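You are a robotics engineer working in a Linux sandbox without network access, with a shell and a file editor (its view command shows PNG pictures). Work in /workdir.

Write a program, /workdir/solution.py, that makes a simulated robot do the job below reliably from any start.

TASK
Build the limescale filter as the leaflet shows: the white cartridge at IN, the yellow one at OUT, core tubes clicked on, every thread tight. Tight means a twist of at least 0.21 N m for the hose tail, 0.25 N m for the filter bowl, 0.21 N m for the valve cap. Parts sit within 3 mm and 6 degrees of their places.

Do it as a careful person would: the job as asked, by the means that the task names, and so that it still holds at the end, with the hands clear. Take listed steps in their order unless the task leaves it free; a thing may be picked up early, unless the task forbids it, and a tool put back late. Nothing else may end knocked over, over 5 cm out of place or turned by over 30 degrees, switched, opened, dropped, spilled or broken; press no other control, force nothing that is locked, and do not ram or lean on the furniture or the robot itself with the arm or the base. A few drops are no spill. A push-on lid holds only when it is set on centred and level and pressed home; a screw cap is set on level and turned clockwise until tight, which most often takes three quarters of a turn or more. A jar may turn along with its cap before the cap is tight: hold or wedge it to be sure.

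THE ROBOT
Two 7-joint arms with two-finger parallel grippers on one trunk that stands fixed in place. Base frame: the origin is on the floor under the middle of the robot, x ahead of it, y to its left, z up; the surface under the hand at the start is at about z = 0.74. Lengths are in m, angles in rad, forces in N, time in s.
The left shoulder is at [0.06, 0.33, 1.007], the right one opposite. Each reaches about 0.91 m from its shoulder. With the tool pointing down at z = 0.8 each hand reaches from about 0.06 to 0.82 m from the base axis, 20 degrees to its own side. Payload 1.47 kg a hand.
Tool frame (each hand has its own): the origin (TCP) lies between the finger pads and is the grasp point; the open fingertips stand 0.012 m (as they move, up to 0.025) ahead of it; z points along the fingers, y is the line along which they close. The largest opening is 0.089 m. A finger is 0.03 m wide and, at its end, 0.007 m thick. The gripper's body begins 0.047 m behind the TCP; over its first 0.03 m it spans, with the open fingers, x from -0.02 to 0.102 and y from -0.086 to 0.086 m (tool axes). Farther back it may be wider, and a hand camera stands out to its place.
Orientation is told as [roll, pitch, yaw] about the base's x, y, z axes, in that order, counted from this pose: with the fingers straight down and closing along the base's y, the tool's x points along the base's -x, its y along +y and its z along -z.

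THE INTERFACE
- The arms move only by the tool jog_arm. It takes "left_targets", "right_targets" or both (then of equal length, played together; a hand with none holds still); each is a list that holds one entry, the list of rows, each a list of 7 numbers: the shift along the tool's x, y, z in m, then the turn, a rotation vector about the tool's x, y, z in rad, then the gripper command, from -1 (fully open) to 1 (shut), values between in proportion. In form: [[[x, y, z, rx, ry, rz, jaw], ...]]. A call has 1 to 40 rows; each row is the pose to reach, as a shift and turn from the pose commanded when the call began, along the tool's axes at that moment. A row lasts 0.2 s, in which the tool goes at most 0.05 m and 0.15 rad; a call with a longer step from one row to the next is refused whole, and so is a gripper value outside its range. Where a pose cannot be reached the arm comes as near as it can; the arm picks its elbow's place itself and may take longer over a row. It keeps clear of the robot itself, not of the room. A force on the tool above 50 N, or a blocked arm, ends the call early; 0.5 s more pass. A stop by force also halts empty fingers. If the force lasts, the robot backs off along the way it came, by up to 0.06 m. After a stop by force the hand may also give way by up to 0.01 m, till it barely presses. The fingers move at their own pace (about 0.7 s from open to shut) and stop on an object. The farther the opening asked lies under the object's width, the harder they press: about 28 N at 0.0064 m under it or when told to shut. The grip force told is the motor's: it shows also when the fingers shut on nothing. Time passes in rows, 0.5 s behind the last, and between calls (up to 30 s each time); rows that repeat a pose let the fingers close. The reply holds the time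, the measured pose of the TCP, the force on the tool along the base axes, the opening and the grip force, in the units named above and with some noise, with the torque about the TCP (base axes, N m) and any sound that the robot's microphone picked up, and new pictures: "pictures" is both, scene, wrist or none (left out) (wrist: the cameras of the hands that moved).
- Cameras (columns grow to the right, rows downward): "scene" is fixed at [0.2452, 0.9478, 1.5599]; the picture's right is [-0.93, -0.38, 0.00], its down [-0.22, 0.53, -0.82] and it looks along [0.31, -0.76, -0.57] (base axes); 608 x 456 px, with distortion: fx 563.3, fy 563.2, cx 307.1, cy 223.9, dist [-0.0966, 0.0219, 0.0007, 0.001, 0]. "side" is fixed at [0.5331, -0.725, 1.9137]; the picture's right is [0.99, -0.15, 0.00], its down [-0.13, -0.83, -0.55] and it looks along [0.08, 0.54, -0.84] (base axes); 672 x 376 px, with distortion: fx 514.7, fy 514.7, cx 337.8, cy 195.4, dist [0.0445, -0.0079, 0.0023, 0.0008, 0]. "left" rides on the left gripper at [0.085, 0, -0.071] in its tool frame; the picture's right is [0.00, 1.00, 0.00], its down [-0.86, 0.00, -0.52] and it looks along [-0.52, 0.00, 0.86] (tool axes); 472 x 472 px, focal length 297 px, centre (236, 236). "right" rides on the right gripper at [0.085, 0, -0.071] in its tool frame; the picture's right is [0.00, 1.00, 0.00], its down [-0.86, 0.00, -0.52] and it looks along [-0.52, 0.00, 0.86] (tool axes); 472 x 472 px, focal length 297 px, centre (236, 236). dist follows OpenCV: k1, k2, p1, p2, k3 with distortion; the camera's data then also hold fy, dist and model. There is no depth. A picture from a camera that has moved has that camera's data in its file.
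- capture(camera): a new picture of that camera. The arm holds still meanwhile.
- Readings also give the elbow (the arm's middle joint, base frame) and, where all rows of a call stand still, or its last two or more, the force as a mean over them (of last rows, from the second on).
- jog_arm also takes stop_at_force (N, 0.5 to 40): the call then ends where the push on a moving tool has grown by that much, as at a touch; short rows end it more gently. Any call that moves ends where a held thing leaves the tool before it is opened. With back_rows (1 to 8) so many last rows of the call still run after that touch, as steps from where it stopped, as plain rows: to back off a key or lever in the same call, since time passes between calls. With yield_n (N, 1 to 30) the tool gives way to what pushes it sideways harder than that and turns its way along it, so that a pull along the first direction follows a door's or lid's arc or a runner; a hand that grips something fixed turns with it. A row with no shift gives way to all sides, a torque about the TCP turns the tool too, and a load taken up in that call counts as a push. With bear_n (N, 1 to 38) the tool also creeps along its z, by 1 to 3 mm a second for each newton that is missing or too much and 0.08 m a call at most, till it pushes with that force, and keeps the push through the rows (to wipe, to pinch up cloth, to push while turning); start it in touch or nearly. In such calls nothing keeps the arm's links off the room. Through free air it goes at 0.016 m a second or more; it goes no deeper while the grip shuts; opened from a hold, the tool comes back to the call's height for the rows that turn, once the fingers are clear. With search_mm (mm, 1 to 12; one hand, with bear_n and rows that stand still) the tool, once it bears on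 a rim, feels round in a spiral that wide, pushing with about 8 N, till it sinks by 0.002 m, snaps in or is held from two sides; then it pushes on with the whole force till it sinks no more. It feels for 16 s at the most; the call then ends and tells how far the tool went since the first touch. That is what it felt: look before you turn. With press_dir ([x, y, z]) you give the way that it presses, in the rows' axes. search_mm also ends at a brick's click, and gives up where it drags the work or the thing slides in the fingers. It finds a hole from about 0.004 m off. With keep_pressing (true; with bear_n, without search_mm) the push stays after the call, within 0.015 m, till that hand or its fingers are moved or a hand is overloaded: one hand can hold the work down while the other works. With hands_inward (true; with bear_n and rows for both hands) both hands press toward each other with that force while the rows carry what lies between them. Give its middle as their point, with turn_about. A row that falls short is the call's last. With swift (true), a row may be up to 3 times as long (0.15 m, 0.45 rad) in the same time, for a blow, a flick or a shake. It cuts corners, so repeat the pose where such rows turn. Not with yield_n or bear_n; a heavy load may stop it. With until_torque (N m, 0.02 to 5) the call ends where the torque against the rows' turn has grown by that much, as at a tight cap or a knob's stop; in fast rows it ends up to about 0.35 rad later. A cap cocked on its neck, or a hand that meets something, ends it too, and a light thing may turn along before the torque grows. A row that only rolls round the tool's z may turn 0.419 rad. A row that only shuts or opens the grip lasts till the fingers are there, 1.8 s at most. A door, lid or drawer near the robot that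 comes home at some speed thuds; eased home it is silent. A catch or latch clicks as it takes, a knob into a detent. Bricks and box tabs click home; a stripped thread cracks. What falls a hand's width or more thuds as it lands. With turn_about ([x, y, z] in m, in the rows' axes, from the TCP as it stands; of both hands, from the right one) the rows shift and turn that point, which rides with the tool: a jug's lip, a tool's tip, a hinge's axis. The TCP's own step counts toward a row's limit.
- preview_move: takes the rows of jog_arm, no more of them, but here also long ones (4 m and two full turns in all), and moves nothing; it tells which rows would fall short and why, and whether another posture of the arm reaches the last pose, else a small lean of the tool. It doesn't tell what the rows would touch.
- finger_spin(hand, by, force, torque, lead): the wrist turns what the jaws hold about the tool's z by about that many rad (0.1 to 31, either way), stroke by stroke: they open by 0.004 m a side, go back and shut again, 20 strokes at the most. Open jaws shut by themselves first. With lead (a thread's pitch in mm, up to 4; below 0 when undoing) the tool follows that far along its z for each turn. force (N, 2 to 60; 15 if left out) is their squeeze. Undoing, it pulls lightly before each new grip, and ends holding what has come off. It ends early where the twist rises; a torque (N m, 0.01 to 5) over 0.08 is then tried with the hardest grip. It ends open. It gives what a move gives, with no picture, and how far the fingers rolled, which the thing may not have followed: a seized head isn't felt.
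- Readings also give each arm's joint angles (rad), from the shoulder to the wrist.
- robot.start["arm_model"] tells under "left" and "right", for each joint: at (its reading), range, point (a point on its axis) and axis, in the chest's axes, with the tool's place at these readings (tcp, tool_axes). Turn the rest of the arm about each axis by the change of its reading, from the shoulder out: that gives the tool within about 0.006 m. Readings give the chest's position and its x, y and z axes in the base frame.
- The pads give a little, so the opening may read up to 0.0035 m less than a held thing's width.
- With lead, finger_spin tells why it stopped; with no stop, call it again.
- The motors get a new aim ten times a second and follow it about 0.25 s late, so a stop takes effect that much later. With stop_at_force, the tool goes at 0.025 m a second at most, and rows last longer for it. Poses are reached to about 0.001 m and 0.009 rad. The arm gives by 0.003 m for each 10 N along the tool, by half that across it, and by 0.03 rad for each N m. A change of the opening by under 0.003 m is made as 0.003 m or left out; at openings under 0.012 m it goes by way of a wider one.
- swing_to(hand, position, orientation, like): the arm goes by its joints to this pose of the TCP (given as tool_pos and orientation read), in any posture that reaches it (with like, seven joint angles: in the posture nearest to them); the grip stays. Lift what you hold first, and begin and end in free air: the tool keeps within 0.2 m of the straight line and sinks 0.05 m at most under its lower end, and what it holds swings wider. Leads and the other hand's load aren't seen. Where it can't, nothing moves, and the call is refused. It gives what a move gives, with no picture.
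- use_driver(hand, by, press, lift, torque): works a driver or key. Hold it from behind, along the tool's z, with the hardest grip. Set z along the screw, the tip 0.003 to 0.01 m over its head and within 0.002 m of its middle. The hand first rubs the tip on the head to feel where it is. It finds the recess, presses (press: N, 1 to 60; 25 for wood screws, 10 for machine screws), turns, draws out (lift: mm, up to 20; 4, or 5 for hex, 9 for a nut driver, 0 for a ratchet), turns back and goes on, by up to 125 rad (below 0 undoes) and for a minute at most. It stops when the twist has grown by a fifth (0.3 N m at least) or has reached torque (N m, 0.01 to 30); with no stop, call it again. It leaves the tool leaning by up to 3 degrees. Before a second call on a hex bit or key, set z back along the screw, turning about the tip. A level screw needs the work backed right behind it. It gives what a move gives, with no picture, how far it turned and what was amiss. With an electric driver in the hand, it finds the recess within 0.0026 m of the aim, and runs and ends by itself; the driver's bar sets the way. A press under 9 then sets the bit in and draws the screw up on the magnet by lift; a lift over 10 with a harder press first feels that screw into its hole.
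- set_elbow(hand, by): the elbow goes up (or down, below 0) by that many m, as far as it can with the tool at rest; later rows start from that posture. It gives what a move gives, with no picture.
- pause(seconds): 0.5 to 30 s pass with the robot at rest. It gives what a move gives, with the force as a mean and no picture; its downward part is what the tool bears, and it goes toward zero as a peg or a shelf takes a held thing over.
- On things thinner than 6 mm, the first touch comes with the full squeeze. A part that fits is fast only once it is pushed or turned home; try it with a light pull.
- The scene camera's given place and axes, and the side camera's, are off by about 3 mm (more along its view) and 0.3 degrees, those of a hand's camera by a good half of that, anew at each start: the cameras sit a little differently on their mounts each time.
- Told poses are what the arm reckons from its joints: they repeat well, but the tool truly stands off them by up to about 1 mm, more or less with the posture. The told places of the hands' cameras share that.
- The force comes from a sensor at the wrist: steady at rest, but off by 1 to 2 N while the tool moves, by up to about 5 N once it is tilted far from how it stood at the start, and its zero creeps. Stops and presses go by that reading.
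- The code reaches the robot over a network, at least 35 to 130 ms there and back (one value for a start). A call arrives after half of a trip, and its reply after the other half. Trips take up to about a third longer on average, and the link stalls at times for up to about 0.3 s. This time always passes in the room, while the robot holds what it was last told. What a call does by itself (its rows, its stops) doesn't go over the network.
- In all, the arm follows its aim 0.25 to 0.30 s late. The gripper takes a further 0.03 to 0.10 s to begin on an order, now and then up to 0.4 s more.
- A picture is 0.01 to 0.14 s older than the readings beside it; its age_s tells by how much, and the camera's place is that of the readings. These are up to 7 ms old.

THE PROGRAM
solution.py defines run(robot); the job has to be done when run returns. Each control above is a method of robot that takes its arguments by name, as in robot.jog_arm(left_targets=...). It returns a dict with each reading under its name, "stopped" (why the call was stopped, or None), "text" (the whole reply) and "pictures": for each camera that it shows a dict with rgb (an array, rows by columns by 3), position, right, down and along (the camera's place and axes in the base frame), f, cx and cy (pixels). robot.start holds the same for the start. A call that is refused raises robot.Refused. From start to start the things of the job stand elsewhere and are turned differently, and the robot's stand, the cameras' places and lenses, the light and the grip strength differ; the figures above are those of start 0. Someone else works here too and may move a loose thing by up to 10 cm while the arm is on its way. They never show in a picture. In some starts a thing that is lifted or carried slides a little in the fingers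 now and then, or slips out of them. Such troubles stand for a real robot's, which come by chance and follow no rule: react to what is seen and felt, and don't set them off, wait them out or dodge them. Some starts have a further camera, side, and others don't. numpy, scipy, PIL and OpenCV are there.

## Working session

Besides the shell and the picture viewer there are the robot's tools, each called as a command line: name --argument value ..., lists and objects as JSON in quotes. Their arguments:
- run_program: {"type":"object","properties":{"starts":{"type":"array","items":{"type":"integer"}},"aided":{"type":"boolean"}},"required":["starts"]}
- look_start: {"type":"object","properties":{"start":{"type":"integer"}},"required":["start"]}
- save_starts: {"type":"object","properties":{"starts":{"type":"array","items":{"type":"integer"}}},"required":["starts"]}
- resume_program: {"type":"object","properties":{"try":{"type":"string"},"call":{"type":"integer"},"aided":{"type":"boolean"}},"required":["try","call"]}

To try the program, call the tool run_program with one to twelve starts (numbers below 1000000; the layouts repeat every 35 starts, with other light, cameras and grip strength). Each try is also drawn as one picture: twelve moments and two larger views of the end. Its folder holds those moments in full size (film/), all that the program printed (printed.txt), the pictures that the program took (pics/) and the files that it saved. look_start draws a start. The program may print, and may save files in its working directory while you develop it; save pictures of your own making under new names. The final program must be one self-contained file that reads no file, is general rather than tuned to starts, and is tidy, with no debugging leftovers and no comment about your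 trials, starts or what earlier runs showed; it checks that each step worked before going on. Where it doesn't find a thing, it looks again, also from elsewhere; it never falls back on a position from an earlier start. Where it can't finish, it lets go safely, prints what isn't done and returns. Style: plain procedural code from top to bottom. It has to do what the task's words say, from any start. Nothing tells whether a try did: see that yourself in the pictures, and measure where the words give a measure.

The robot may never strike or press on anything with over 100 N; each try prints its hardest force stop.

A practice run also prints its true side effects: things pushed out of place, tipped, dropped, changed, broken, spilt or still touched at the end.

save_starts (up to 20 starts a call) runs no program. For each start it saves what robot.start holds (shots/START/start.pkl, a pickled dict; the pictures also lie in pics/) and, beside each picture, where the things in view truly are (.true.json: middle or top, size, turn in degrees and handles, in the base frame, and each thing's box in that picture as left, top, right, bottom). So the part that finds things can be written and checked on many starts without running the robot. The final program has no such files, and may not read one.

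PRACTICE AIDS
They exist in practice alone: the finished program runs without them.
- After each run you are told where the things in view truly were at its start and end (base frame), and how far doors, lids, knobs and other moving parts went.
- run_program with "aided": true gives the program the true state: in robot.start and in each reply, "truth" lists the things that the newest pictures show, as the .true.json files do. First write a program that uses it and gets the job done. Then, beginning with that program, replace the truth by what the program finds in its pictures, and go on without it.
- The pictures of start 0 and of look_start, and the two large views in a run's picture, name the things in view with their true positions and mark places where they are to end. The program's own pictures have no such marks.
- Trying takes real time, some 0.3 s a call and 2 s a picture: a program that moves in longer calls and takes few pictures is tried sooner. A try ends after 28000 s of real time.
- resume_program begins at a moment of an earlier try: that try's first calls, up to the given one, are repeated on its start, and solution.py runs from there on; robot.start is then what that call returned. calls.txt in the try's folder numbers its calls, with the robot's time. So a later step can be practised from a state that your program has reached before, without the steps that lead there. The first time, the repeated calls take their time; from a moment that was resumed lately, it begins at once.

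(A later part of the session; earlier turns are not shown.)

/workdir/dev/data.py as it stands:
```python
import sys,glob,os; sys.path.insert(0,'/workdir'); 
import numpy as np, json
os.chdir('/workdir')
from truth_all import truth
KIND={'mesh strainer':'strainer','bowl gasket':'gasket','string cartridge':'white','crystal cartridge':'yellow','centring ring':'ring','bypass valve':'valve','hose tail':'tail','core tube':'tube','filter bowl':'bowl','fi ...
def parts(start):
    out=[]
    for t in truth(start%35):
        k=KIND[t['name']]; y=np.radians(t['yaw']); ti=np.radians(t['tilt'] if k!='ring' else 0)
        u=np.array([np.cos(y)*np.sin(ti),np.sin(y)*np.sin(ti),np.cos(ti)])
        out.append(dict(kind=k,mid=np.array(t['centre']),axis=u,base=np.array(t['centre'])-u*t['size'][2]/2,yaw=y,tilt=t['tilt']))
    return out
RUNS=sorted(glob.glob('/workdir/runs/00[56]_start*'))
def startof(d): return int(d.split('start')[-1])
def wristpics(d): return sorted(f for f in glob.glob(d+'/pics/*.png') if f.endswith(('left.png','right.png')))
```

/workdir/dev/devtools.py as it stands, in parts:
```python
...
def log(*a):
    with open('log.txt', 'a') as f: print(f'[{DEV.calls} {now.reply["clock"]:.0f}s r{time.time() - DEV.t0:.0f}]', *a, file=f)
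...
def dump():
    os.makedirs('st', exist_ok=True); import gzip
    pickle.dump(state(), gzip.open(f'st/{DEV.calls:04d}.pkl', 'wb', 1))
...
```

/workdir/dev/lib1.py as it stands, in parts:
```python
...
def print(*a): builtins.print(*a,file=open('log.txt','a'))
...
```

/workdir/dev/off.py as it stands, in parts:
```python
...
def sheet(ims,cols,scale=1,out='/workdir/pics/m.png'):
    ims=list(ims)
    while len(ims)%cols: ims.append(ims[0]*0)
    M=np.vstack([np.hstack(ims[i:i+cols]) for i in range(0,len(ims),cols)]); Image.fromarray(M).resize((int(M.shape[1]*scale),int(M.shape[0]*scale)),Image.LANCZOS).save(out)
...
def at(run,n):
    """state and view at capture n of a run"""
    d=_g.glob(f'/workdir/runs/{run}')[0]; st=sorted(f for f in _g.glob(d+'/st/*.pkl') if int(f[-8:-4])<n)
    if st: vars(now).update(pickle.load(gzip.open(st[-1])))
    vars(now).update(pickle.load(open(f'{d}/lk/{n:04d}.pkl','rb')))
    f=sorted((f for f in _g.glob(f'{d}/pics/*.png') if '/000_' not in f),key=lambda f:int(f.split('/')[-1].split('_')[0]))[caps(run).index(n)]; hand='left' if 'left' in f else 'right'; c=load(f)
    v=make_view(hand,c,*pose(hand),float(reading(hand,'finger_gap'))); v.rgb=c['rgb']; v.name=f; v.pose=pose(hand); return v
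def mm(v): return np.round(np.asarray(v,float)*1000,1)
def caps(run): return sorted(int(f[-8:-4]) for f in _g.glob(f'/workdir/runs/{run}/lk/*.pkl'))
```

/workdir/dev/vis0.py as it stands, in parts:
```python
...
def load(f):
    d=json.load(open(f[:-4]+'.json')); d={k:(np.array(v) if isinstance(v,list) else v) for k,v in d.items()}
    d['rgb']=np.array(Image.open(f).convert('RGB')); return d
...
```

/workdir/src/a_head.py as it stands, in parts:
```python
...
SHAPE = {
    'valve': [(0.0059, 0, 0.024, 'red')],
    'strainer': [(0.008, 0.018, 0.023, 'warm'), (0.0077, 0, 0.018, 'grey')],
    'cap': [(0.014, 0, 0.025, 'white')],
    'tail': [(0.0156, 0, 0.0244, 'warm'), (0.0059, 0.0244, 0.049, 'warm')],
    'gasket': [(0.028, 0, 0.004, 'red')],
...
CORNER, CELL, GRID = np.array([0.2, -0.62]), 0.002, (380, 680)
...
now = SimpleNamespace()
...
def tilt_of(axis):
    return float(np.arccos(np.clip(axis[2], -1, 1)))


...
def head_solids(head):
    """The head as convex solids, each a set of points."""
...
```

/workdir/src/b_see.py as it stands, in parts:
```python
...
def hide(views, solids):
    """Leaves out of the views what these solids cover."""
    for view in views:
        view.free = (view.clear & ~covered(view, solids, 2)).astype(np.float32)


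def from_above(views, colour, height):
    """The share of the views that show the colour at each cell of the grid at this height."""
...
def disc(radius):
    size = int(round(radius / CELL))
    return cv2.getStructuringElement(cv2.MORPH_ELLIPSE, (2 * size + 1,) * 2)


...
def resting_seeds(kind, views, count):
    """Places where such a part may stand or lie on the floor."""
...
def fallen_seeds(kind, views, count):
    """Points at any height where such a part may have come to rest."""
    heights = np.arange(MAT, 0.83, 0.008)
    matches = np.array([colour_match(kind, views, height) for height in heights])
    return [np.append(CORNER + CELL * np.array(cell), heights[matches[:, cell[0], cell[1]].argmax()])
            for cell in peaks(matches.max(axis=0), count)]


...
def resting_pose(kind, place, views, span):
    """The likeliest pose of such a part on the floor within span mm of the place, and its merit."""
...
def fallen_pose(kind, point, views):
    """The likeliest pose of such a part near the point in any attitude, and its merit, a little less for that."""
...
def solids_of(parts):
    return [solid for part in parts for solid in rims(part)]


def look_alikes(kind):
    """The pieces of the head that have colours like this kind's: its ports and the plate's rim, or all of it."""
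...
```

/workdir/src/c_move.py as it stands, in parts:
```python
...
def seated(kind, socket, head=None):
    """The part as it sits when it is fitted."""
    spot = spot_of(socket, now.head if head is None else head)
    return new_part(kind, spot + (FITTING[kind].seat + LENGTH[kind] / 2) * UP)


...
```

View /workdir/runs/035_start397/film.png

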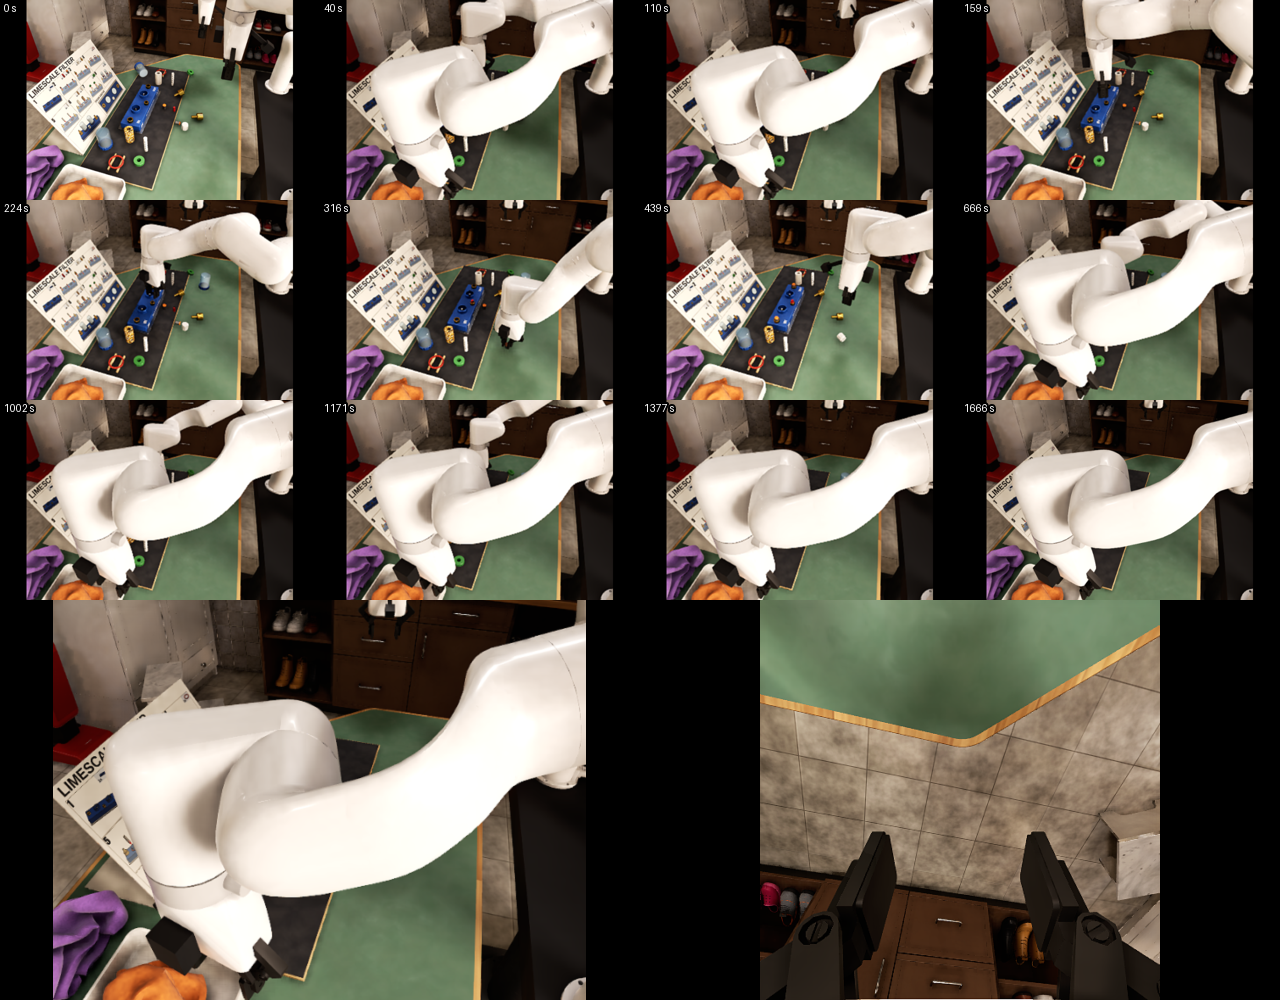

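```bash
cd /workdir; awk -F'[][ ]' '$2>=258 && $2<=310' runs/035_start393/log.txt | cut -c1-220; sed -n '275,282p' runs/035_start393/calls.txt; python3 - <<'EOF'
from PIL import Image; import glob
ims=[]
for d in sorted(glob.glob('runs/035_*')):
    f=sorted(glob.glob(d+'/pics/*.png'),key=lambda f:int(f.split('/')[-1].split('_')[0]))[-1]
    ims.append(Image.open(f).rotate(180).resize((354,354)))
M=Image.new('RGB',(354*4,354*3))
for i,im in enumerate(ims): M.paste(im,(354*(i%4),354*(i//4)))
M.save('pics/m.png')
EOF
```

```text
[259 544s r1793] grip tai(560.7,-47.2,762.3 t91 y-39 m1.02) right merit 3.98 [560.6 -47.1 777.1] [2.45 0.26 0.31] [ 6.   0.  13.6] [ 0.92  0.   -0.38]
[262 551s r1805]    again tai(560.7,-47.2,762.3 t91 y-39 m1.02) -> tai(561.5,-45.2,763.8 t88 y-39) 0.81
[265 557s r1822]    closed 0.0316 [-0.2  0.   0.2]
[267 558s r1838] put [ 461.6 -105.5  768.5] [-1.18  0.92  0.38]
[270 571s r1876]    touched True [ 0.2 -0.7 -1.1]
[273 573s r1884]    again tai(457.5,-95.9,764.5) -> tai(458.2,-95.3,764.5) 1.07
[275 578s r1891] grip tai(458.2,-95.3,764.5) left merit 3.00 [458.2 -95.3 771.6] [ 0.84 -0.    0.  ] [0.  0.  7.1] [-0. -0. -1.]
[277 583s r1907]    again tai(458.2,-95.3,764.5) -> tai(459.8,-97.9,764.6) 1.11
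[280 590s r1919] TROUBLE the tail was met too early
[286 601s r1939]    elbow right [ 1.58 -0.04 -1.04  2.06 -0.04  1.11 -2.71] [ 1.58 -0.04 -1.04  2.06 -0.04  1.11 -2.71]
[288 602s r1941]    elbow right [ 1.58 -0.04 -1.04  2.06 -0.04  1.11 -2.71] [ 1.58 -0.04 -1.04  2.06 -0.04  1.11 -2.71]
[291 606s r1950]    elbow right [ 1.45 -0.04 -0.91  2.06 -0.04  1.1  -1.21] [ 1.45 -0.04 -0.92  2.06 -0.04  1.1  -1.22]
[293 607s r1952]    elbow right [ 1.45 -0.04 -0.92  2.06 -0.04  1.1  -1.22] [ 1.45 -0.04 -0.92  2.06 -0.04  1.1  -1.22]
[295 611s r1959]    moved bow(423.1,19.0,779.2) bow(422.5,17.0,779.2) -0.03 2
[295 611s r1964] found tai(458.5,-96.6,764.4 m1.01) bow(419.2,-36.2,779.4 m0.90) missing []
[295 611s r1964] ===== fit tail OUT port
[296 617s r1974]    elbow right [ 1.34 -0.03 -0.8   2.06 -0.03  1.11  0.28] [ 1.34 -0.03 -0.8   2.06 -0.03  1.11  0.28]
[298 621s r1982] grip tai(458.5,-96.6,764.4 m1.01) left merit 3.00 [458.5 -96.6 771.5] [ 1.89 -0.   -0.  ] [0.  0.  7.1] [-0. -0. -1.]
[300 626s r1992]    again tai(458.5,-96.6,764.4 m1.01) -> tai(460.6,-97.5,764.5) 1.16
[303 634s r2005]    closed 0.0319 [-0.4  0.1 -0. ]
[307 638s r2016]    slide [0.1 0.8 0.2] [-0.012 -0.006 -1.   ] 0.96
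[307 638s r2016]    head 0.69 [-1.3 -1.4  0. ] [0.8] 0.8 yaw 4.6347
[309 642s r2027]    lower gate 0.804 [ 0.   0.1 -3.3] [-0.6  0.5 -5.6] True [0.5 0.1 0.1] [0.03 0.07 0.01]
[310 644s r2034]    pushed  [-1.2  0.8 -5.3] [-0.4  0.   7.4]
275 577.7 s preview_move
276 583.0 s jog_arm
277 583.1 s capture
278 585.1 s jog_arm
279 588.7 s jog_arm
280 589.7 s jog_arm
281 590.9 s jog_arm
282 596.0 s jog_arm
```

View /workdir/pics/m.png

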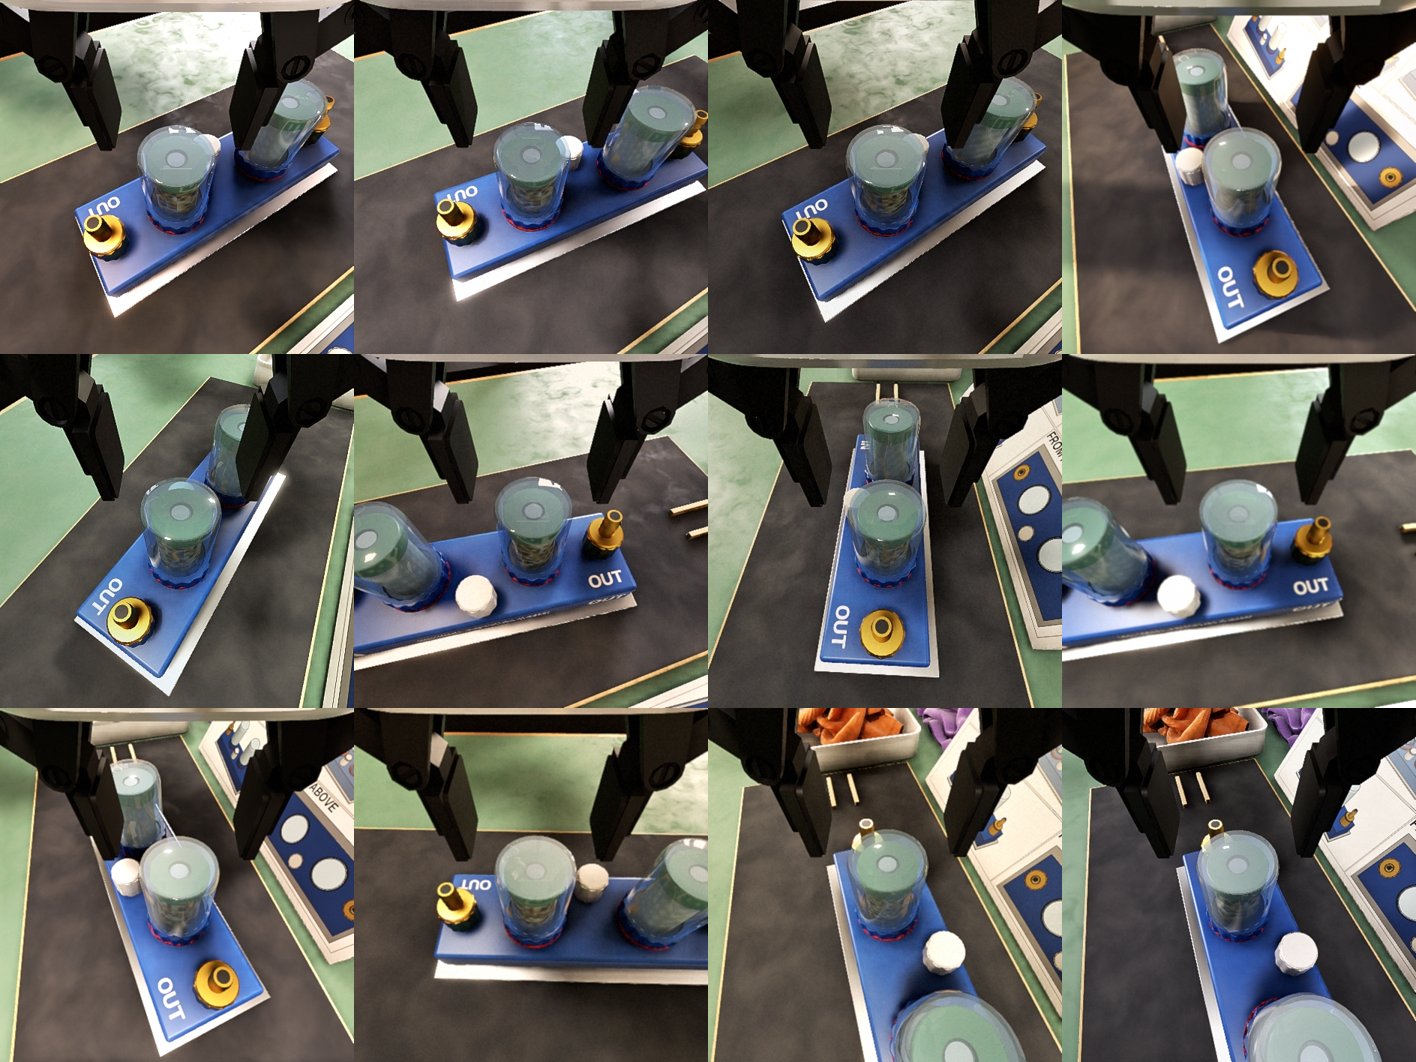

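```bash
cd /workdir; awk -F'[][ ]' '$2>=122 && $2<=197' runs/034_start352/log.txt | cut -c1-260;  echo; awk -F'[][ ]' '$2>=92 && $2<=127' runs/034_start355/log.txt | cut -c1-260; cd dev; cat > t75.py <<'EOF'
from off import *
ims=[]
for run,lo in (('034_start352',122),('034_start355',92)):
    for n in [c for c in caps(run) if c>lo][:3]:
        v=at(run,n); ims.append(v.rgb[::-1,::-1]); print(run,n)
sheet(ims,3,1)
EOF
python3 t75.py
```

```text
[122 227s r528] DROP strainer from [621.7  94.2 858.6] socket IN port off 50
[132 239s r553] found  missing ['strainer']
[140 253s r575]    elbow left [ 0.64 -0.5  -0.74  2.29 -0.35  1.26 -2.17] [ 0.16 -0.38 -0.34  2.3  -0.13  1.21 -2.36]
[146 259s r592] found  missing ['strainer']
[153 272s r616]    elbow right [ 0.9  -0.67 -0.68  2.39 -0.42  1.33  0.58] [ 0.38 -0.52 -0.28  2.41 -0.15  1.24  0.32]
[159 278s r1451] found str(205.7,-452.7,748.0 t93 y23 m0.68) missing []
[167 294s r1481]    elbow right [ 0.32 -1.45 -0.65  2.8  -0.66  1.73 -0.43] [-0.37 -1.13 -0.25  2.86 -0.24  1.41 -0.98]
[170 298s r1492]    confirm str(205.7,-452.7,748.0 t93 y23 m0.68) -> str(201.1,-432.7,747.9 t81 y-2) 0.56 3
[170 298s r1509] found str(207.7,-470.6,751.4 t110 y4 m0.69) missing []
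[179 330s r1565]    confirm str(207.7,-470.6,751.4 t110 y4 m0.69) -> str(201.5,-465.6,748.0 t82 y-0) 0.48 3
[179 330s r1585] found str(207.2,-492.5,750.6 t110 y3 m0.66) missing []
[188 365s r1652]    confirm str(207.2,-492.5,750.6 t110 y3 m0.66) -> str(198.0,-469.6,748.0 t90 y-1) 0.48 3
[188 365s r1679] found str(211.0,-408.2,748.0 t93 y54 m0.64) missing []
[197 409s r1747]    confirm str(211.0,-408.2,748.0 t93 y54 m0.64) -> str(200.5,-408.1,748.0 t82 y0) 0.51 3
[197 409s r1747] RESULT strainer true None got [] err None

[92 192s r463] DROP strainer from [598.  115.  853.1] socket IN port off 56
[102 205s r493] found  missing ['strainer']
[114 221s r530] found  missing ['strainer']
[121 236s r556]    elbow left [ 0.56 -0.61 -0.66  2.37 -0.38  1.3   0.53] [ 0.22 -0.5  -0.4   2.38 -0.2   1.24  0.36]
[127 242s r584] found  missing ['strainer']
[127 242s r584] RESULT strainer true None got [] err None
034_start352 126
034_start352 129
034_start352 132
034_start355 96
034_start355 99
034_start355 102
```

View /workdir/pics/m.png

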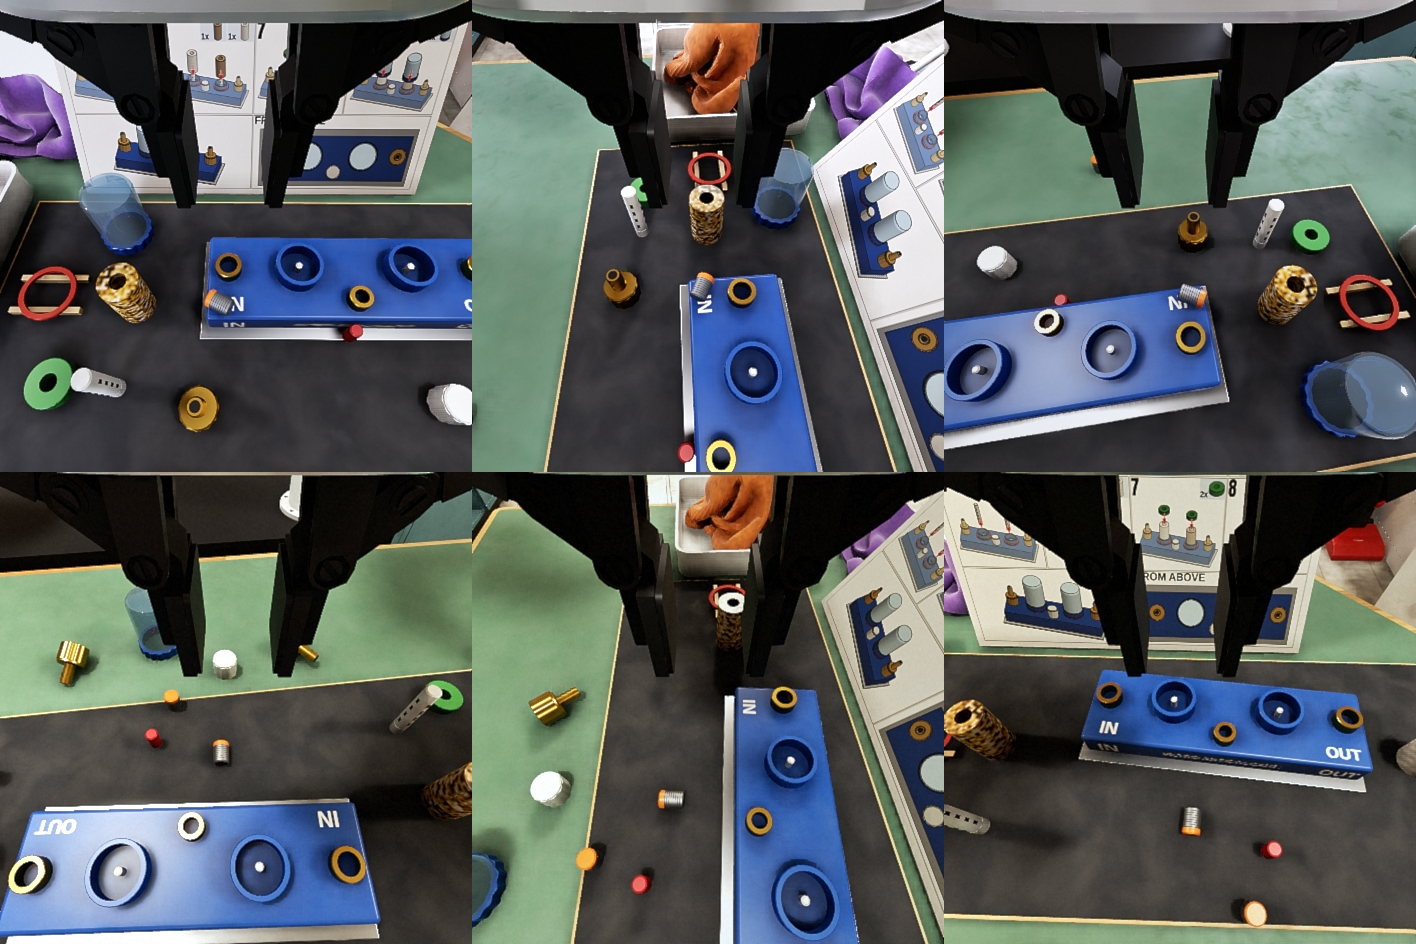

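```bash
cd /workdir/dev; cat > t76.py <<'EOF'
from off import *
def d(p): return f"{p.kind[:3]} {mm(p.middle)} t{np.degrees(tilt_of(p.axis)):.0f} y{np.degrees(np.arctan2(p.axis[1],p.axis[0])):.0f}"
for run,lo in (('034_start352',122),('034_start355',92)):
    V=[at(run,n) for n in [c for c in caps(run) if c>lo][:3]]; now.first_views=[]
    known=now.loose+now.phantoms+[seated(*s) for s in now.fitted]
    hide(V,head_solids(now.head)+solids_of(known))
    print(run,'seeds',[mm(s) for s in resting_seeds('strainer',V,4)])
    for s in resting_seeds('strainer',V,4):
        p,m=resting_pose('strainer',s,V,28); print('  rest',d(p),round(m,2))
    hide(V,look_alikes('strainer')+solids_of(known))
    for s in fallen_seeds('strainer',V,4):
        p,m=fallen_pose('strainer',s,V); print('  fall',mm(s),d(p),round(m,2))
    for v in V:
        hide([v],head_solids(now.head)+solids_of(known))
        for s in resting_seeds('strainer',[v],3):
            p,m=resting_pose('strainer',s,[v],28); print('  single',d(p),round(m,2))
EOF
python3 t76.py
```

```text
034_start352 seeds [array([ 898., -210.]), array([ 226., -216.]), array([ 226., -142.]), array([ 872., -232.])]
  rest str [ 903.5 -233.1  751.5] t180 y-134 0.64
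  rest str [ 226.  -216.   751.5] t0 y0 0.0
  rest str [ 212.1 -143.5  748. ] t98 y0 0.39
  rest str [ 872.  -232.   751.5] t0 y0 0.0
  fall [764. -74. 819.] str [764.4 -83.  814.4] t68 y83 0.85
  fall [ 894. -206.  755.] str [ 886.7 -218.4  762.4] t151 y135 0.68
  fall [ 218. -220.  747.] str [ 218. -220.  747.] t0 y0 0.0
  fall [ 258. -194.  771.] str [ 258. -194.  771.] t0 y0 0.0
  single str [ 903.5 -233.1  751.5] t180 y-134 0.64
  single str [653.3 260.8 755. ] t91 y-112 0.55
  single str [ 872.  -232.   751.5] t0 y0 0.0
  single str [620.6 123.2 758.5] t0 y-96 0.75
  single str [645.9 305.4 755. ] t89 y180 0.5
  single str [645.9 305.4 755. ] t89 y180 0.5
  single str [ 226.  -216.   751.5] t0 y0 0.0
  single str [ 212.1 -143.5  748. ] t98 y0 0.39
  single str [209.4  83.6 748. ] t86 y48 0.33
034_start355 seeds [array([226., -92.]), array([224., 112.]), array([ 228., -200.]), array([222., 214.])]
  rest str [209.5 -93.2 748. ] t89 y0 0.37
  rest str [236.3 130.2 751.5] t0 y164 0.45
  rest str [ 228.  -200.   751.5] t0 y0 0.0
  rest str [234.4 179.  751.5] t0 y-61 0.38
  fall [774.  10. 811.] str [778.7   4.9 806.3] t59 y123 0.83
  fall [318. 470. 827.] str [306.3 473.9 828. ] t111 y-9 0.52
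  fall [244. -84. 763.] str [244. -84. 763.] t0 y0 0.0
  fall [256. 112. 771.] str [261.3 113.3 762.9] t31 y-179 0.64
  single str [209.5 -93.2 748. ] t89 y0 0.37
  single str [236.3 130.2 751.5] t0 y164 0.45
  single str [ 228.  -200.   751.5] t0 y0 0.0
  single str [564.3 103.  755. ] t86 y177 1.09
  single str [213.  642.8 748. ] t91 y-89 0.64
  single str [222.  558.  751.5] t0 y0 0.0
  single str [565.2 102.9 755. ] t98 y175 1.11
  single str [ 913.8 -130.4  751.5] t180 y175 0.41
  single str [ 859.4 -183.   751.5] t180 y79 0.41
```

```bash
cd /workdir/dev; cat > t77.py <<'EOF'
import glob,re
for d in sorted(glob.glob('/workdir/runs/0[23]*')):
    try: L=open(d+'/log.txt').read().split('\n')
    except: continue
    if not glob.glob(d+'/lk/*') or int(d.split('/')[-1][:3])<28: continue
    for i,l in enumerate(L):
        if 'DROP' in l or 'TROUBLE the part slipped' in l:
            out=[]
            for m in L[i+1:]:
                if '=====' in m or 'RESULT' in m or 'DROP' in m: break
                if '] found' in m: out.append(re.sub(r'^\[(\d+) [^\]]*\] found',r'\1:',m)[:75])
            kind=l.split('DROP')[1].split('from')[0] if 'DROP' in l else [x for x in L[:i] if '] grip' in x][-1].split('grip ')[1][:3]+'*'
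            if len(out)>1 or not out or 'missing []' not in out[0]: print(d.split('/')[-1],l.split()[0][1:],kind,' || '.join(out[:4]))
            else: print('   ok',kind.strip(),end=';')
EOF
python3 t77.py | sed 's/   ok /ok:/g' | cut -c1-420
```

```text
ok:tai*;029_start222 429 gas* 
ok:tub*;ok:tai*;031_start267 108 str* 120: tai(569.9,259.9,762.6 t91 y-96 m1.03) str(485.3,116.7,748.1 t96 y-126 
ok:bow*;ok:yel*;ok:tai*;ok:yel*;ok:gas*;ok:bow*;ok:tai*;ok:tub*;ok:whi*;ok:valve;ok:valve;033_start318 93  tube  102: tub(558.1,-99.7,754.1 t90 y180 m1.31) missing ['bowl'] || 114:  missing ['bowl'] || 126:  missing ['bowl']
033_start318 151  valve  161: val(490.2,15.7,752.0 t91 y159 m1.14) missing ['bowl'] || 173:  missing ['bowl'] || 185:  missing ['bowl']
033_start318 253  tube  262: tub(624.4,-77.9,818.6 m1.08) missing ['bowl'] || 276:  missing ['bowl'] || 288: bow(787.3,192.0,770.5 t91 y-108 m0.57) missing [] || 298:  missing ['bowl']
033_start320 55  tube  64: tub(713.6,352.9,754.0 t90 y-167 m1.08) missing [] || 73: tub(649.6,51.8,819.3 m1.05) missing []
033_start320 83  strainer  93: bow(714.2,293.5,774.5 t91 y-168 m0.96) missing ['strainer'] || 108:  missing ['strainer'] || 121: str(745.3,141.6,755.1 t87 y-29 m0.88) missing []
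ok:val*;033_start320 218  tube  227:  missing ['tube'] || 239: tub(663.3,31.5,805.0 t91 y116 m0.97) missing []
ok:strainer;ok:str*;ok:valve;ok:strainer;ok:strainer;ok:strainer;033_start325 61  cap  72: cap(582.3,87.9,761.0 t90 y16 m1.20) tai(539.5,88.6,762.6 t91 y-175 m0.9 || 93: rin(476.9,379.8,748.5 t14 y-179 m0.83) missing []
ok:tube;ok:cap;ok:tube;ok:valve;033_start326 77  white cartridge  86: whi(750.3,-47.2,764.3 t90 y60 m1.11) tai(545.2,52.3,762.4 t92 y174 m1.0
033_start326 113  tube  122: tub(576.9,14.5,753.9 t90 y91 m1.36) val(558.3,89.9,752.8 t90 y10 m1.17
033_start326 180  white cartridge  189: whi(559.9,127.2,764.3 t90 y128 m1.33) val(558.9,81.6,752.8 t90 y9 m1.1
ok:valve;034_start352 103  tube  112: tub(594.8,-178.2,784.4 m1.34) tai(496.8,-244.5,762.9 t91 y-147 m1.07) 
034_start352 122  strainer  132:  missing ['strainer'] || 146:  missing ['strainer'] || 159: str(205.7,-452.7,748.0 t93 y23 m0.68) missing [] || 170: str(207.7,-470.6,751.4 t110 y4 m0.69) missing []
ok:tube;034_start352 245  strainer  255:  missing ['strainer'] || 267:  missing ['strainer'] || 279: str(578.4,77.2,754.7 t90 y-165 m1.04) str(190.9,-521.8,748.0 t89 y90 m || 290: str(205.7,-248.1,748.0 t106 y-1 m0.60) missing []
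ok:tube;ok:strainer;ok:cap;ok:valve;ok:tube;034_start355 92  strainer  102:  missing ['strainer'] || 114:  missing ['strainer'] || 127:  missing ['strainer']
ok:valve;034_start355 158  strainer  168:  missing ['strainer'] || 180:  missing ['strainer'] || 192: str(589.5,194.9,755.0 t91 y-57 m1.12) str(829.4,582.1,748.0 t92 y156 m || 196: str(220.8,-227.8,763.6 t39 y23 m0.58) missing []
034_start355 330  strainer  341: str(736.4,-106.2,755.0 t90 y89 m1.06) missing ['strainer'] || 355:  missing ['strainer'] || 367: str(255.7,-270.3,763.0 t30 y-179 m0.64) missing [] || 377: str(209.5,-380.5,757.6 t109 y1 m0.55) missing []
034_start355 506  strainer  517: str(562.4,102.7,755.0 t94 y173 m1.03) missing ['strainer'] || 531:  missing ['strainer'] || 543: str(200.0,-362.7,748.0 t91 y17 m0.60) missing [] || 551: str(200.1,-383.5,748.0 t92 y19 m0.63) missing []
ok:valve;ok:strainer;ok:tube;ok:valve;034_start356 155  strainer  
ok:ring;ok:gasket;034_start357 158  yellow cartridge  167: yel(623.8,208.3,764.3 t90 y91 m0.75) missing ['gasket'] || 189:  missing ['gasket'] || 201:  missing ['gasket']
034_start357 276  cap  286: cap(567.8,43.7,761.1 t90 y-180 m1.13) missing ['gasket'] || 299:  missing ['gasket'] || 311:  missing ['gasket']
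034_start357 339  tail  350: tai(520.9,-1.4,762.9 t91 y-43 m1.04) missing ['strainer', 'gasket'] || 365: str(337.3,18.3,747.9 t91 y-7 m0.95) missing ['gasket'] || 377:  missing ['gasket']
034_start357 400  ring  410: rin(583.5,153.6,753.0 m1.33) missing ['gasket'] || 422:  missing ['gasket'] || 434:  missing ['gasket']
ok:whi*;ok:tai*;ok:tai*;034_start374 317 tai* 330: tai(611.5,140.8,771.4 m1.11) missing ['ring'] || 343: rin(473.8,372.3,745.8 m0.76) missing []
ok:tai*;ok:bow*;ok:cap*;ok:tai*;ok:tai*;ok:tai*;ok:tub*;035_start410 149 cap* 159: cap(582.6,254.4,759.6 m1.23) tai(595.6,155.0,762.7 t91 y-89 m1.08) mis
ok:whi*;ok:gas*;ok:gas*;ok:rin*;
```

```bash
cd /workdir/dev; cat > t78.py <<'EOF'
# collects lost-part cases: views after the loss, the state, first views, and the part that was found in the end
from off import *
import re,sys
CASES=[]
MAN={('034_start352',122):('strainer',(620,107,789)),('034_start355',92):('strainer',(564,103,755))}
K={k[:3]:k for k in SHAPE}
for d in sorted(_g.glob('/workdir/runs/03[0-5]*')):
    run=d.split('/')[-1]
    try: L=open(d+'/log.txt').read().split('\n')
    except: continue
    C=caps(run); num=lambda l:int(l.split()[0][1:])
    for i,l in enumerate(L):
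        if 'DROP' in l or re.search('TROUBLE the .*(slipped|not where it was|been moved)',l):
            ends=[];truth=[]
            for m in L[i+1:]:
                if '=====' in m or 'RESULT' in m or 'DROP' in m or 'mount' in m: break
                if '] found' in m:
                    ends.append(num(m))
                    truth+=[(K[a],tuple(map(float,b.split(',')))) for a,b,c in re.findall(r'(\w\w\w)\(([-\d.,]+)[^)]* m([\d.]+)\)',m) if float(c)>0.82]
            if (run,num(l)) in MAN: truth.append(MAN[run,num(l)])
            ns=[c for c in C if ends and num(l)<c<=ends[-1]]
            if truth and len(ns)>=2: CASES.append((run,num(l),[n for n in ns if n<=ends[0]],ns,truth))
pickle.dump(CASES,open('/tmp/t78.pkl','wb')); print(len(CASES))
import collections; print(collections.Counter(k for c in CASES for k,_ in c[4]))
EOF
python3 t78.py
cat > t79.py <<'EOF'
from off import *
import sys
CASES=pickle.load(open('/tmp/t78.pkl','rb'))
for run,n0,first,ns,truth in CASES:
    for kind,t in truth:
        if kind not in ('strainer','valve'): continue
        t=np.array(t)/1000; s=f'{run} {n0} {kind} {mm(t)}'
        for use in (first,ns[:len(first)+8])[:1+(len(ns)>len(first)+6)]:
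            V=[at(run,n) for n in use]; now.first_views=[]
            known=[p for p in now.loose if np.linalg.norm(p.middle-t)>0.02]+[seated(*s) for s in now.fitted]
            hide(V,head_solids(now.head)+solids_of(known))
            S=resting_seeds(kind,V,60); r=[i for i,p in enumerate(S) if np.linalg.norm(p-t[:2])<0.018]
            hide(V,look_alikes(kind)+solids_of(known))
            F=fallen_seeds(kind,V,60); f=[i for i,p in enumerate(F) if np.linalg.norm(p-t)<0.02]
            s+=f' | {len(V)}v rest {r[:1]}/{len(S)} fall {f[:1]}/{len(F)}'
        print(s,flush=True)
EOF
python3 t79.py
```

```text
Traceback (most recent call last):
  File "/workdir/dev/t78.py", line 7, in <module>
    for d in sorted(_g.glob('/workdir/runs/03[0-5]*')):
                    ^^
NameError: name '_g' is not defined
Traceback (most recent call last):
  File "/workdir/dev/t79.py", line 3, in <module>
    CASES=pickle.load(open('/tmp/t78.pkl','rb'))
                      ~~~~^^^^^^^^^^^^^^^^^^^^^
FileNotFoundError: [Errno 2] No such file or directory: '/tmp/t78.pkl'
```

```bash
cd /workdir/dev; sed -i 's/^import re,sys/import re,sys, glob as _g/' t78.py; python3 t78.py && python3 t79.py
```

```text
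97
Counter({'tail': 22, 'tube': 19, 'strainer': 17, 'valve': 14, 'ring': 12, 'cap': 9, 'bowl': 9, 'white cartridge': 5, 'gasket': 4, 'yellow cartridge': 3})
031_start267 108 strainer [485.3 116.7 748.1] | 3v rest [3]/33 fall [7]/49
031_start279 73 strainer [538.7  76.3 758.6] | 3v rest [0]/41 fall [0]/60
033_start317 59 valve [584.4  -1.5 753. ] | 3v rest [0]/3 fall [0]/9
033_start318 57 valve [583.2  17.3 752.9] | 3v rest [0]/1 fall [0]/3
033_start318 151 valve [490.2  15.7 752. ] | 3v rest [0]/3 fall [0]/9 | 11v rest [0]/9 fall [0]/16
033_start320 83 strainer [745.3 141.6 755.1] | 3v rest [6]/22 fall [15]/35 | 11v rest [7]/59 fall [10]/60
033_start320 125 valve [ 425.4 -154.4  752.1] | 3v rest []/1 fall []/15 | 11v rest []/2 fall []/16
033_start320 197 valve [ 425.4 -154.4  752.1] | 3v rest [0]/1 fall [0]/2
033_start320 265 strainer [648.5 175.7 794.6] | 3v rest []/28 fall [0]/43
033_start320 285 strainer [543.9 324.7 755. ] | 3v rest [1]/25 fall [7]/36
033_start322 56 valve [581.   62.6 752.9] | 3v rest [0]/1 fall [0]/9
033_start322 150 strainer [535.6  84.1 755. ] | 3v rest [2]/18 fall [8]/39
033_start322 186 strainer [495.8  -9.  758.6] | 3v rest [0]/26 fall [1]/34
033_start322 206 strainer [571.1 -60.3 755.1] | 3v rest [2]/21 fall [11]/42
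033_start326 57 valve [630.7  77.8 802.9] | 3v rest []/0 fall [0]/6
033_start326 113 valve [558.3  89.9 752.8] | 3v rest [0]/1 fall [1]/5
033_start326 180 valve [558.9  81.6 752.8] | 3v rest [0]/1 fall [0]/6
034_start352 72 valve [601.6 -14.5 759. ] | 3v rest [0]/1 fall [0]/6
034_start352 122 strainer [620. 107. 789.] | 3v rest []/26 fall [12]/44 | 11v rest []/60 fall [34]/60
034_start352 245 strainer [578.4  77.2 754.7] | 3v rest [5]/24 fall [13]/50 | 11v rest [10]/56 fall [18]/60
034_start353 102 strainer [587.1  42.6 758.5] | 3v rest [0]/25 fall [0]/49
034_start353 179 valve [589.1  12.6 752.9] | 3v rest [0]/4 fall [1]/8
034_start355 92 strainer [564. 103. 755.] | 3v rest [5]/26 fall [19]/56 | 11v rest [14]/60 fall [19]/60
034_start355 138 valve [611.3  61.3 763. ] | 3v rest [0]/1 fall [0]/5
034_start355 158 strainer [589.5 194.9 755. ] | 3v rest [4]/28 fall [14]/53 | 11v rest [5]/57 fall [13]/60
034_start355 330 strainer [ 736.4 -106.2  755. ] | 3v rest [2]/28 fall [9]/46 | 11v rest [2]/60 fall [5]/60
034_start355 506 strainer [562.4 102.7 755. ] | 3v rest [7]/26 fall [12]/45 | 11v rest [10]/56 fall [9]/60
034_start356 59 valve [570.5 125.1 758.9] | 3v rest [0]/1 fall [0]/5
034_start356 79 strainer [587.9 146.8 758.5] | 3v rest [0]/21 fall [0]/42
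034_start356 136 valve [571.1 125.  758.9] | 3v rest [0]/1 fall [0]/4
034_start357 339 strainer [337.3  18.3 747.9] | 3v rest []/34 fall []/54 | 11v rest [2]/58 fall [2]/60
```

```bash
cd /workdir/dev; cat > t80.py <<'EOF'
from off import *
import off, sys
CASES=pickle.load(open('/tmp/t78.pkl','rb'))
KINDS=sys.argv[1].split(',')
def make(alpha,extra,beta):
    def colour_match(kind, views, height):
        radius, _, _, colour = SHAPE[kind][0]
        outer = disc(radius + 0.008).astype(np.float32)
        distance = CELL * np.hypot(*(np.indices(outer.shape) - len(outer) // 2))
        inner = ((distance <= radius) & (distance >= (kind == 'gasket') * 0.022)).astype(np.float32)
        kernel = inner / inner.sum() - 1.2 * (outer - inner) / (outer - inner).sum()
        key=(id(views[0]),len(views),height,MODE[0])
        if key not in MEMO: MEMO[key]=from_above(views, colour, height), sum(from_above([v],'any',height) for v in views)
        share,count=MEMO[key]; share=share**1.5
        m=cv2.filter2D(share, -1, kernel) * now.area
        if alpha:
            big=disc(radius+extra); d=CELL*np.hypot(*(np.indices(big.shape)-len(big)//2)); ring=(big*(d>radius+extra-0.004)).astype(np.uint8)
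            m=m*(1-alpha*cv2.dilate(cv2.blur(share,(2,2)),ring))
        if beta: m=m*count/(count+beta)*(1+beta/2)
        return m
    return colour_match
VAR=[(0,0,0),(0.8,0.008,0),(0.8,0.012,0),(1,0.012,0),(0,0,2),(0.8,0.012,2),(1,0.012,2)]
MODE=[0]
for run,n0,first,ns,truth in CASES:
    for kind,t in truth:
        if kind not in KINDS: continue
        t=np.array(t)/1000
        for use in (first,ns[:len(first)+8])[:1+(len(ns)>len(first)+6)]:
            V=[at(run,n) for n in use]; now.first_views=[]; MEMO={}; s=f'{run[:3]} {run[-3:]} {n0:3d} {kind[:3]} {len(V):2d}v'
            known=[p for p in now.loose if np.linalg.norm(p.middle-t)>0.02]+[seated(*s) for s in now.fitted]
            for var in VAR:
                off.colour_match=make(*var)
                hide(V,head_solids(now.head)+solids_of(known)); MODE[0]=0
                S=resting_seeds(kind,V,60); r=[i for i,p in enumerate(S) if np.linalg.norm(p-t[:2])<0.022]
                hide(V,look_alikes(kind)+solids_of(known)); MODE[0]=1
                F=fallen_seeds(kind,V,60); f=[i for i,p in enumerate(F) if np.linalg.norm(p-t)<0.028]
                s+=f' | {r[0] if r else "-":>2} {f[0] if f else "-":>2}'
            print(s,flush=True)
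EOF
python3 t80.py strainer
```

```text
031 267 108 str  3v |  3  7 |  0  1 |  1  1 |  1  2 |  0  0 |  0  0 |  0  0
031 279  73 str  3v |  0  0 |  0  0 |  0  0 |  0  0 |  0  0 |  0  0 |  0  0
033 320  83 str  3v |  6 15 |  0  1 |  0  1 |  0  1 |  0  0 |  0  0 |  0  0
033 320  83 str 11v |  7 10 |  0  3 |  1  3 |  1  5 |  0  0 |  0  0 |  0  0
033 320 265 str  3v |  -  0 |  -  1 |  -  1 |  -  1 |  -  0 |  -  0 |  -  0
033 320 285 str  3v |  1  7 |  0  0 |  0  0 |  0  0 |  0  0 |  0  0 |  0  0
033 322 150 str  3v |  2  8 |  0  1 |  0  1 |  0  1 |  0  0 |  0  0 |  0  0
033 322 186 str  3v |  0  1 |  1  0 |  1  1 |  1  1 |  0  0 |  0  0 |  0  0
033 322 206 str  3v |  2 11 |  0  1 |  0  2 |  0  2 |  0  1 |  0  1 |  0  0
034 352 122 str  3v |  - 12 |  -  2 |  -  3 |  -  3 |  -  2 |  -  2 |  -  2
034 352 122 str 11v |  - 34 |  -  9 |  - 11 |  -  8 |  -  4 |  -  4 |  -  4
034 352 245 str  3v |  5 13 |  0  0 |  0  2 |  0  2 |  0  0 |  0  0 |  0  0
034 352 245 str 11v | 10 18 |  3  2 |  3  2 |  3  2 |  0  0 |  0  0 |  0  0
034 353 102 str  3v |  0  0 |  0  0 |  0  0 |  0  0 |  0  0 |  0  0 |  0  0
034 355  92 str  3v |  5 19 |  0  0 |  0  2 |  0  2 |  0  0 |  0  0 |  0  0
034 355  92 str 11v | 14 19 |  2  4 |  1  1 |  1  1 |  0  0 |  0  0 |  0  0
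034 355 158 str  3v |  4 14 |  0  2 |  1  2 |  1  2 |  0  0 |  0  0 |  0  0
034 355 158 str 11v |  5 13 |  0  1 |  0  0 |  0  0 |  0  0 |  0  0 |  0  0
034 355 330 str  3v |  2  9 |  0  1 |  0  2 |  0  2 |  0  0 |  0  0 |  0  0
034 355 330 str 11v |  2  5 |  0  0 |  0  0 |  0  0 |  0  0 |  0  0 |  0  0
034 355 506 str  3v |  7 12 |  0  0 |  0  1 |  0  1 |  0  3 |  1  0 |  1  0
034 355 506 str 11v | 10  9 |  3  1 |  0  1 |  0  1 |  0  0 |  0  0 |  0  0
034 356  79 str  3v |  0  0 |  0  0 |  0  0 |  0  0 |  0  0 |  0  0 |  0  0
034 357 339 str  3v |  -  - |  -  - |  -  - |  -  - |  -  - |  -  - |  -  -
034 357 339 str 11v |  2  2 |  0  - |  0  0 |  0  0 |  0  2 |  0  1 |  0  1
```

```bash
cd /workdir/dev; sed -i 's/^VAR=.*/VAR=[(0,0,0),(0,0,2)]/' t80.py; python3 t80.py "tail,tube,ring,cap,bowl,white cartridge,yellow cartridge,gasket" | grep -v '|  0  0 |  0  0$'; ls t6[0-7].py; grep -l 'search_parts\|add_parts' t*.py
```

```text
030 224 150 tub  3v |  0  - |  0  -
031 250 144 bow  3v |  0  - |  0  -
031 253 545 bow  3v |  1  - |  0  -
031 267 108 tai  3v |  -  0 |  -  0
031 267 555 bow  3v |  0  - |  0  -
031 279  73 tai  3v |  4  0 |  1  0
031 279 171 tub  3v |  0  - |  0  -
031 279 184 tub  3v |  0  - |  0  -
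032 280 438 yel  3v |  0  - |  0  -
032 286 494 yel  3v |  0  - |  0  -
032 298 636 bow  3v |  0  - |  0  -
032 299 433 tub  3v |  -  - |  -  -
032 305 423 whi  3v |  1  - |  0  -
032 309 264 tai  3v |  1  1 |  0  0
032 309 264 tai  3v |  0  0 |  1  1
032 309 454 tub  3v |  -  - |  -  -
033 317  76 tai  3v |  1  0 |  0  0
033 318  93 tub  3v |  -  - |  -  -
033 318  93 tub 11v |  -  - |  -  -
033 318 253 tub  3v |  8  1 | 12  0
033 318 253 tub 11v | 13  0 | 30  1
033 320  55 tub  3v |  -  5 |  -  8
033 320  55 tub  3v |  4  6 |  5  0
033 320  83 bow  3v |  0  2 |  0  0
033 320  83 bow 11v |  0  1 |  0  0
033 320 125 tub  3v |  2  0 |  4  0
033 320 125 tub 11v |  - 57 |  -  0
033 320 125 yel  3v |  -  - |  -  -
033 320 125 yel 11v |  6  - |  1  -
033 320 218 tub  3v |  -  - |  -  -
033 320 218 tub 11v |  9  - | 19  -
033 325  61 rin  3v |  5  5 |  2  2
033 325  61 rin 11v |  1  2 |  0  0
033 325 238 tub  3v |  -  - |  -  -
033 326  77 whi  3v |  1  2 |  0  0
033 326 113 tub  3v |  -  - |  -  -
033 326 180 whi  3v |  2  1 |  1  0
034 352 103 tub  3v |  0  - |  0  -
034 352 226 tub  3v |  0  - |  0  -
034 353  82 tub  3v |  0  - |  0  -
034 353 238 tub  3v |  0  - |  0  -
034 356  99 tub  3v |  -  - |  -  -
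034 357  92 gas  3v |  0  0 |  -  0
034 364 446 whi  3v |  1  - |  0  -
034 374 267 tai  3v |  1  1 |  0  0
034 374 317 tai 11v |  0  1 |  0  0
035 385  60 bow  3v |  -  0 |  -  0
035 393 631 bow  3v |  0  - |  0  -
035 409 384 tub  3v |  0  - |  0  -
035 410 524 bow  3v |  -  - |  -  -
035 412 375 whi  3v |  0  3 |  0  0
t60.py
t61.py
t62.py
t63.py
t64.py
t65.py
t66.py
t67.py
t15.py
t27.py
t28.py
t3.py
t34.py
```

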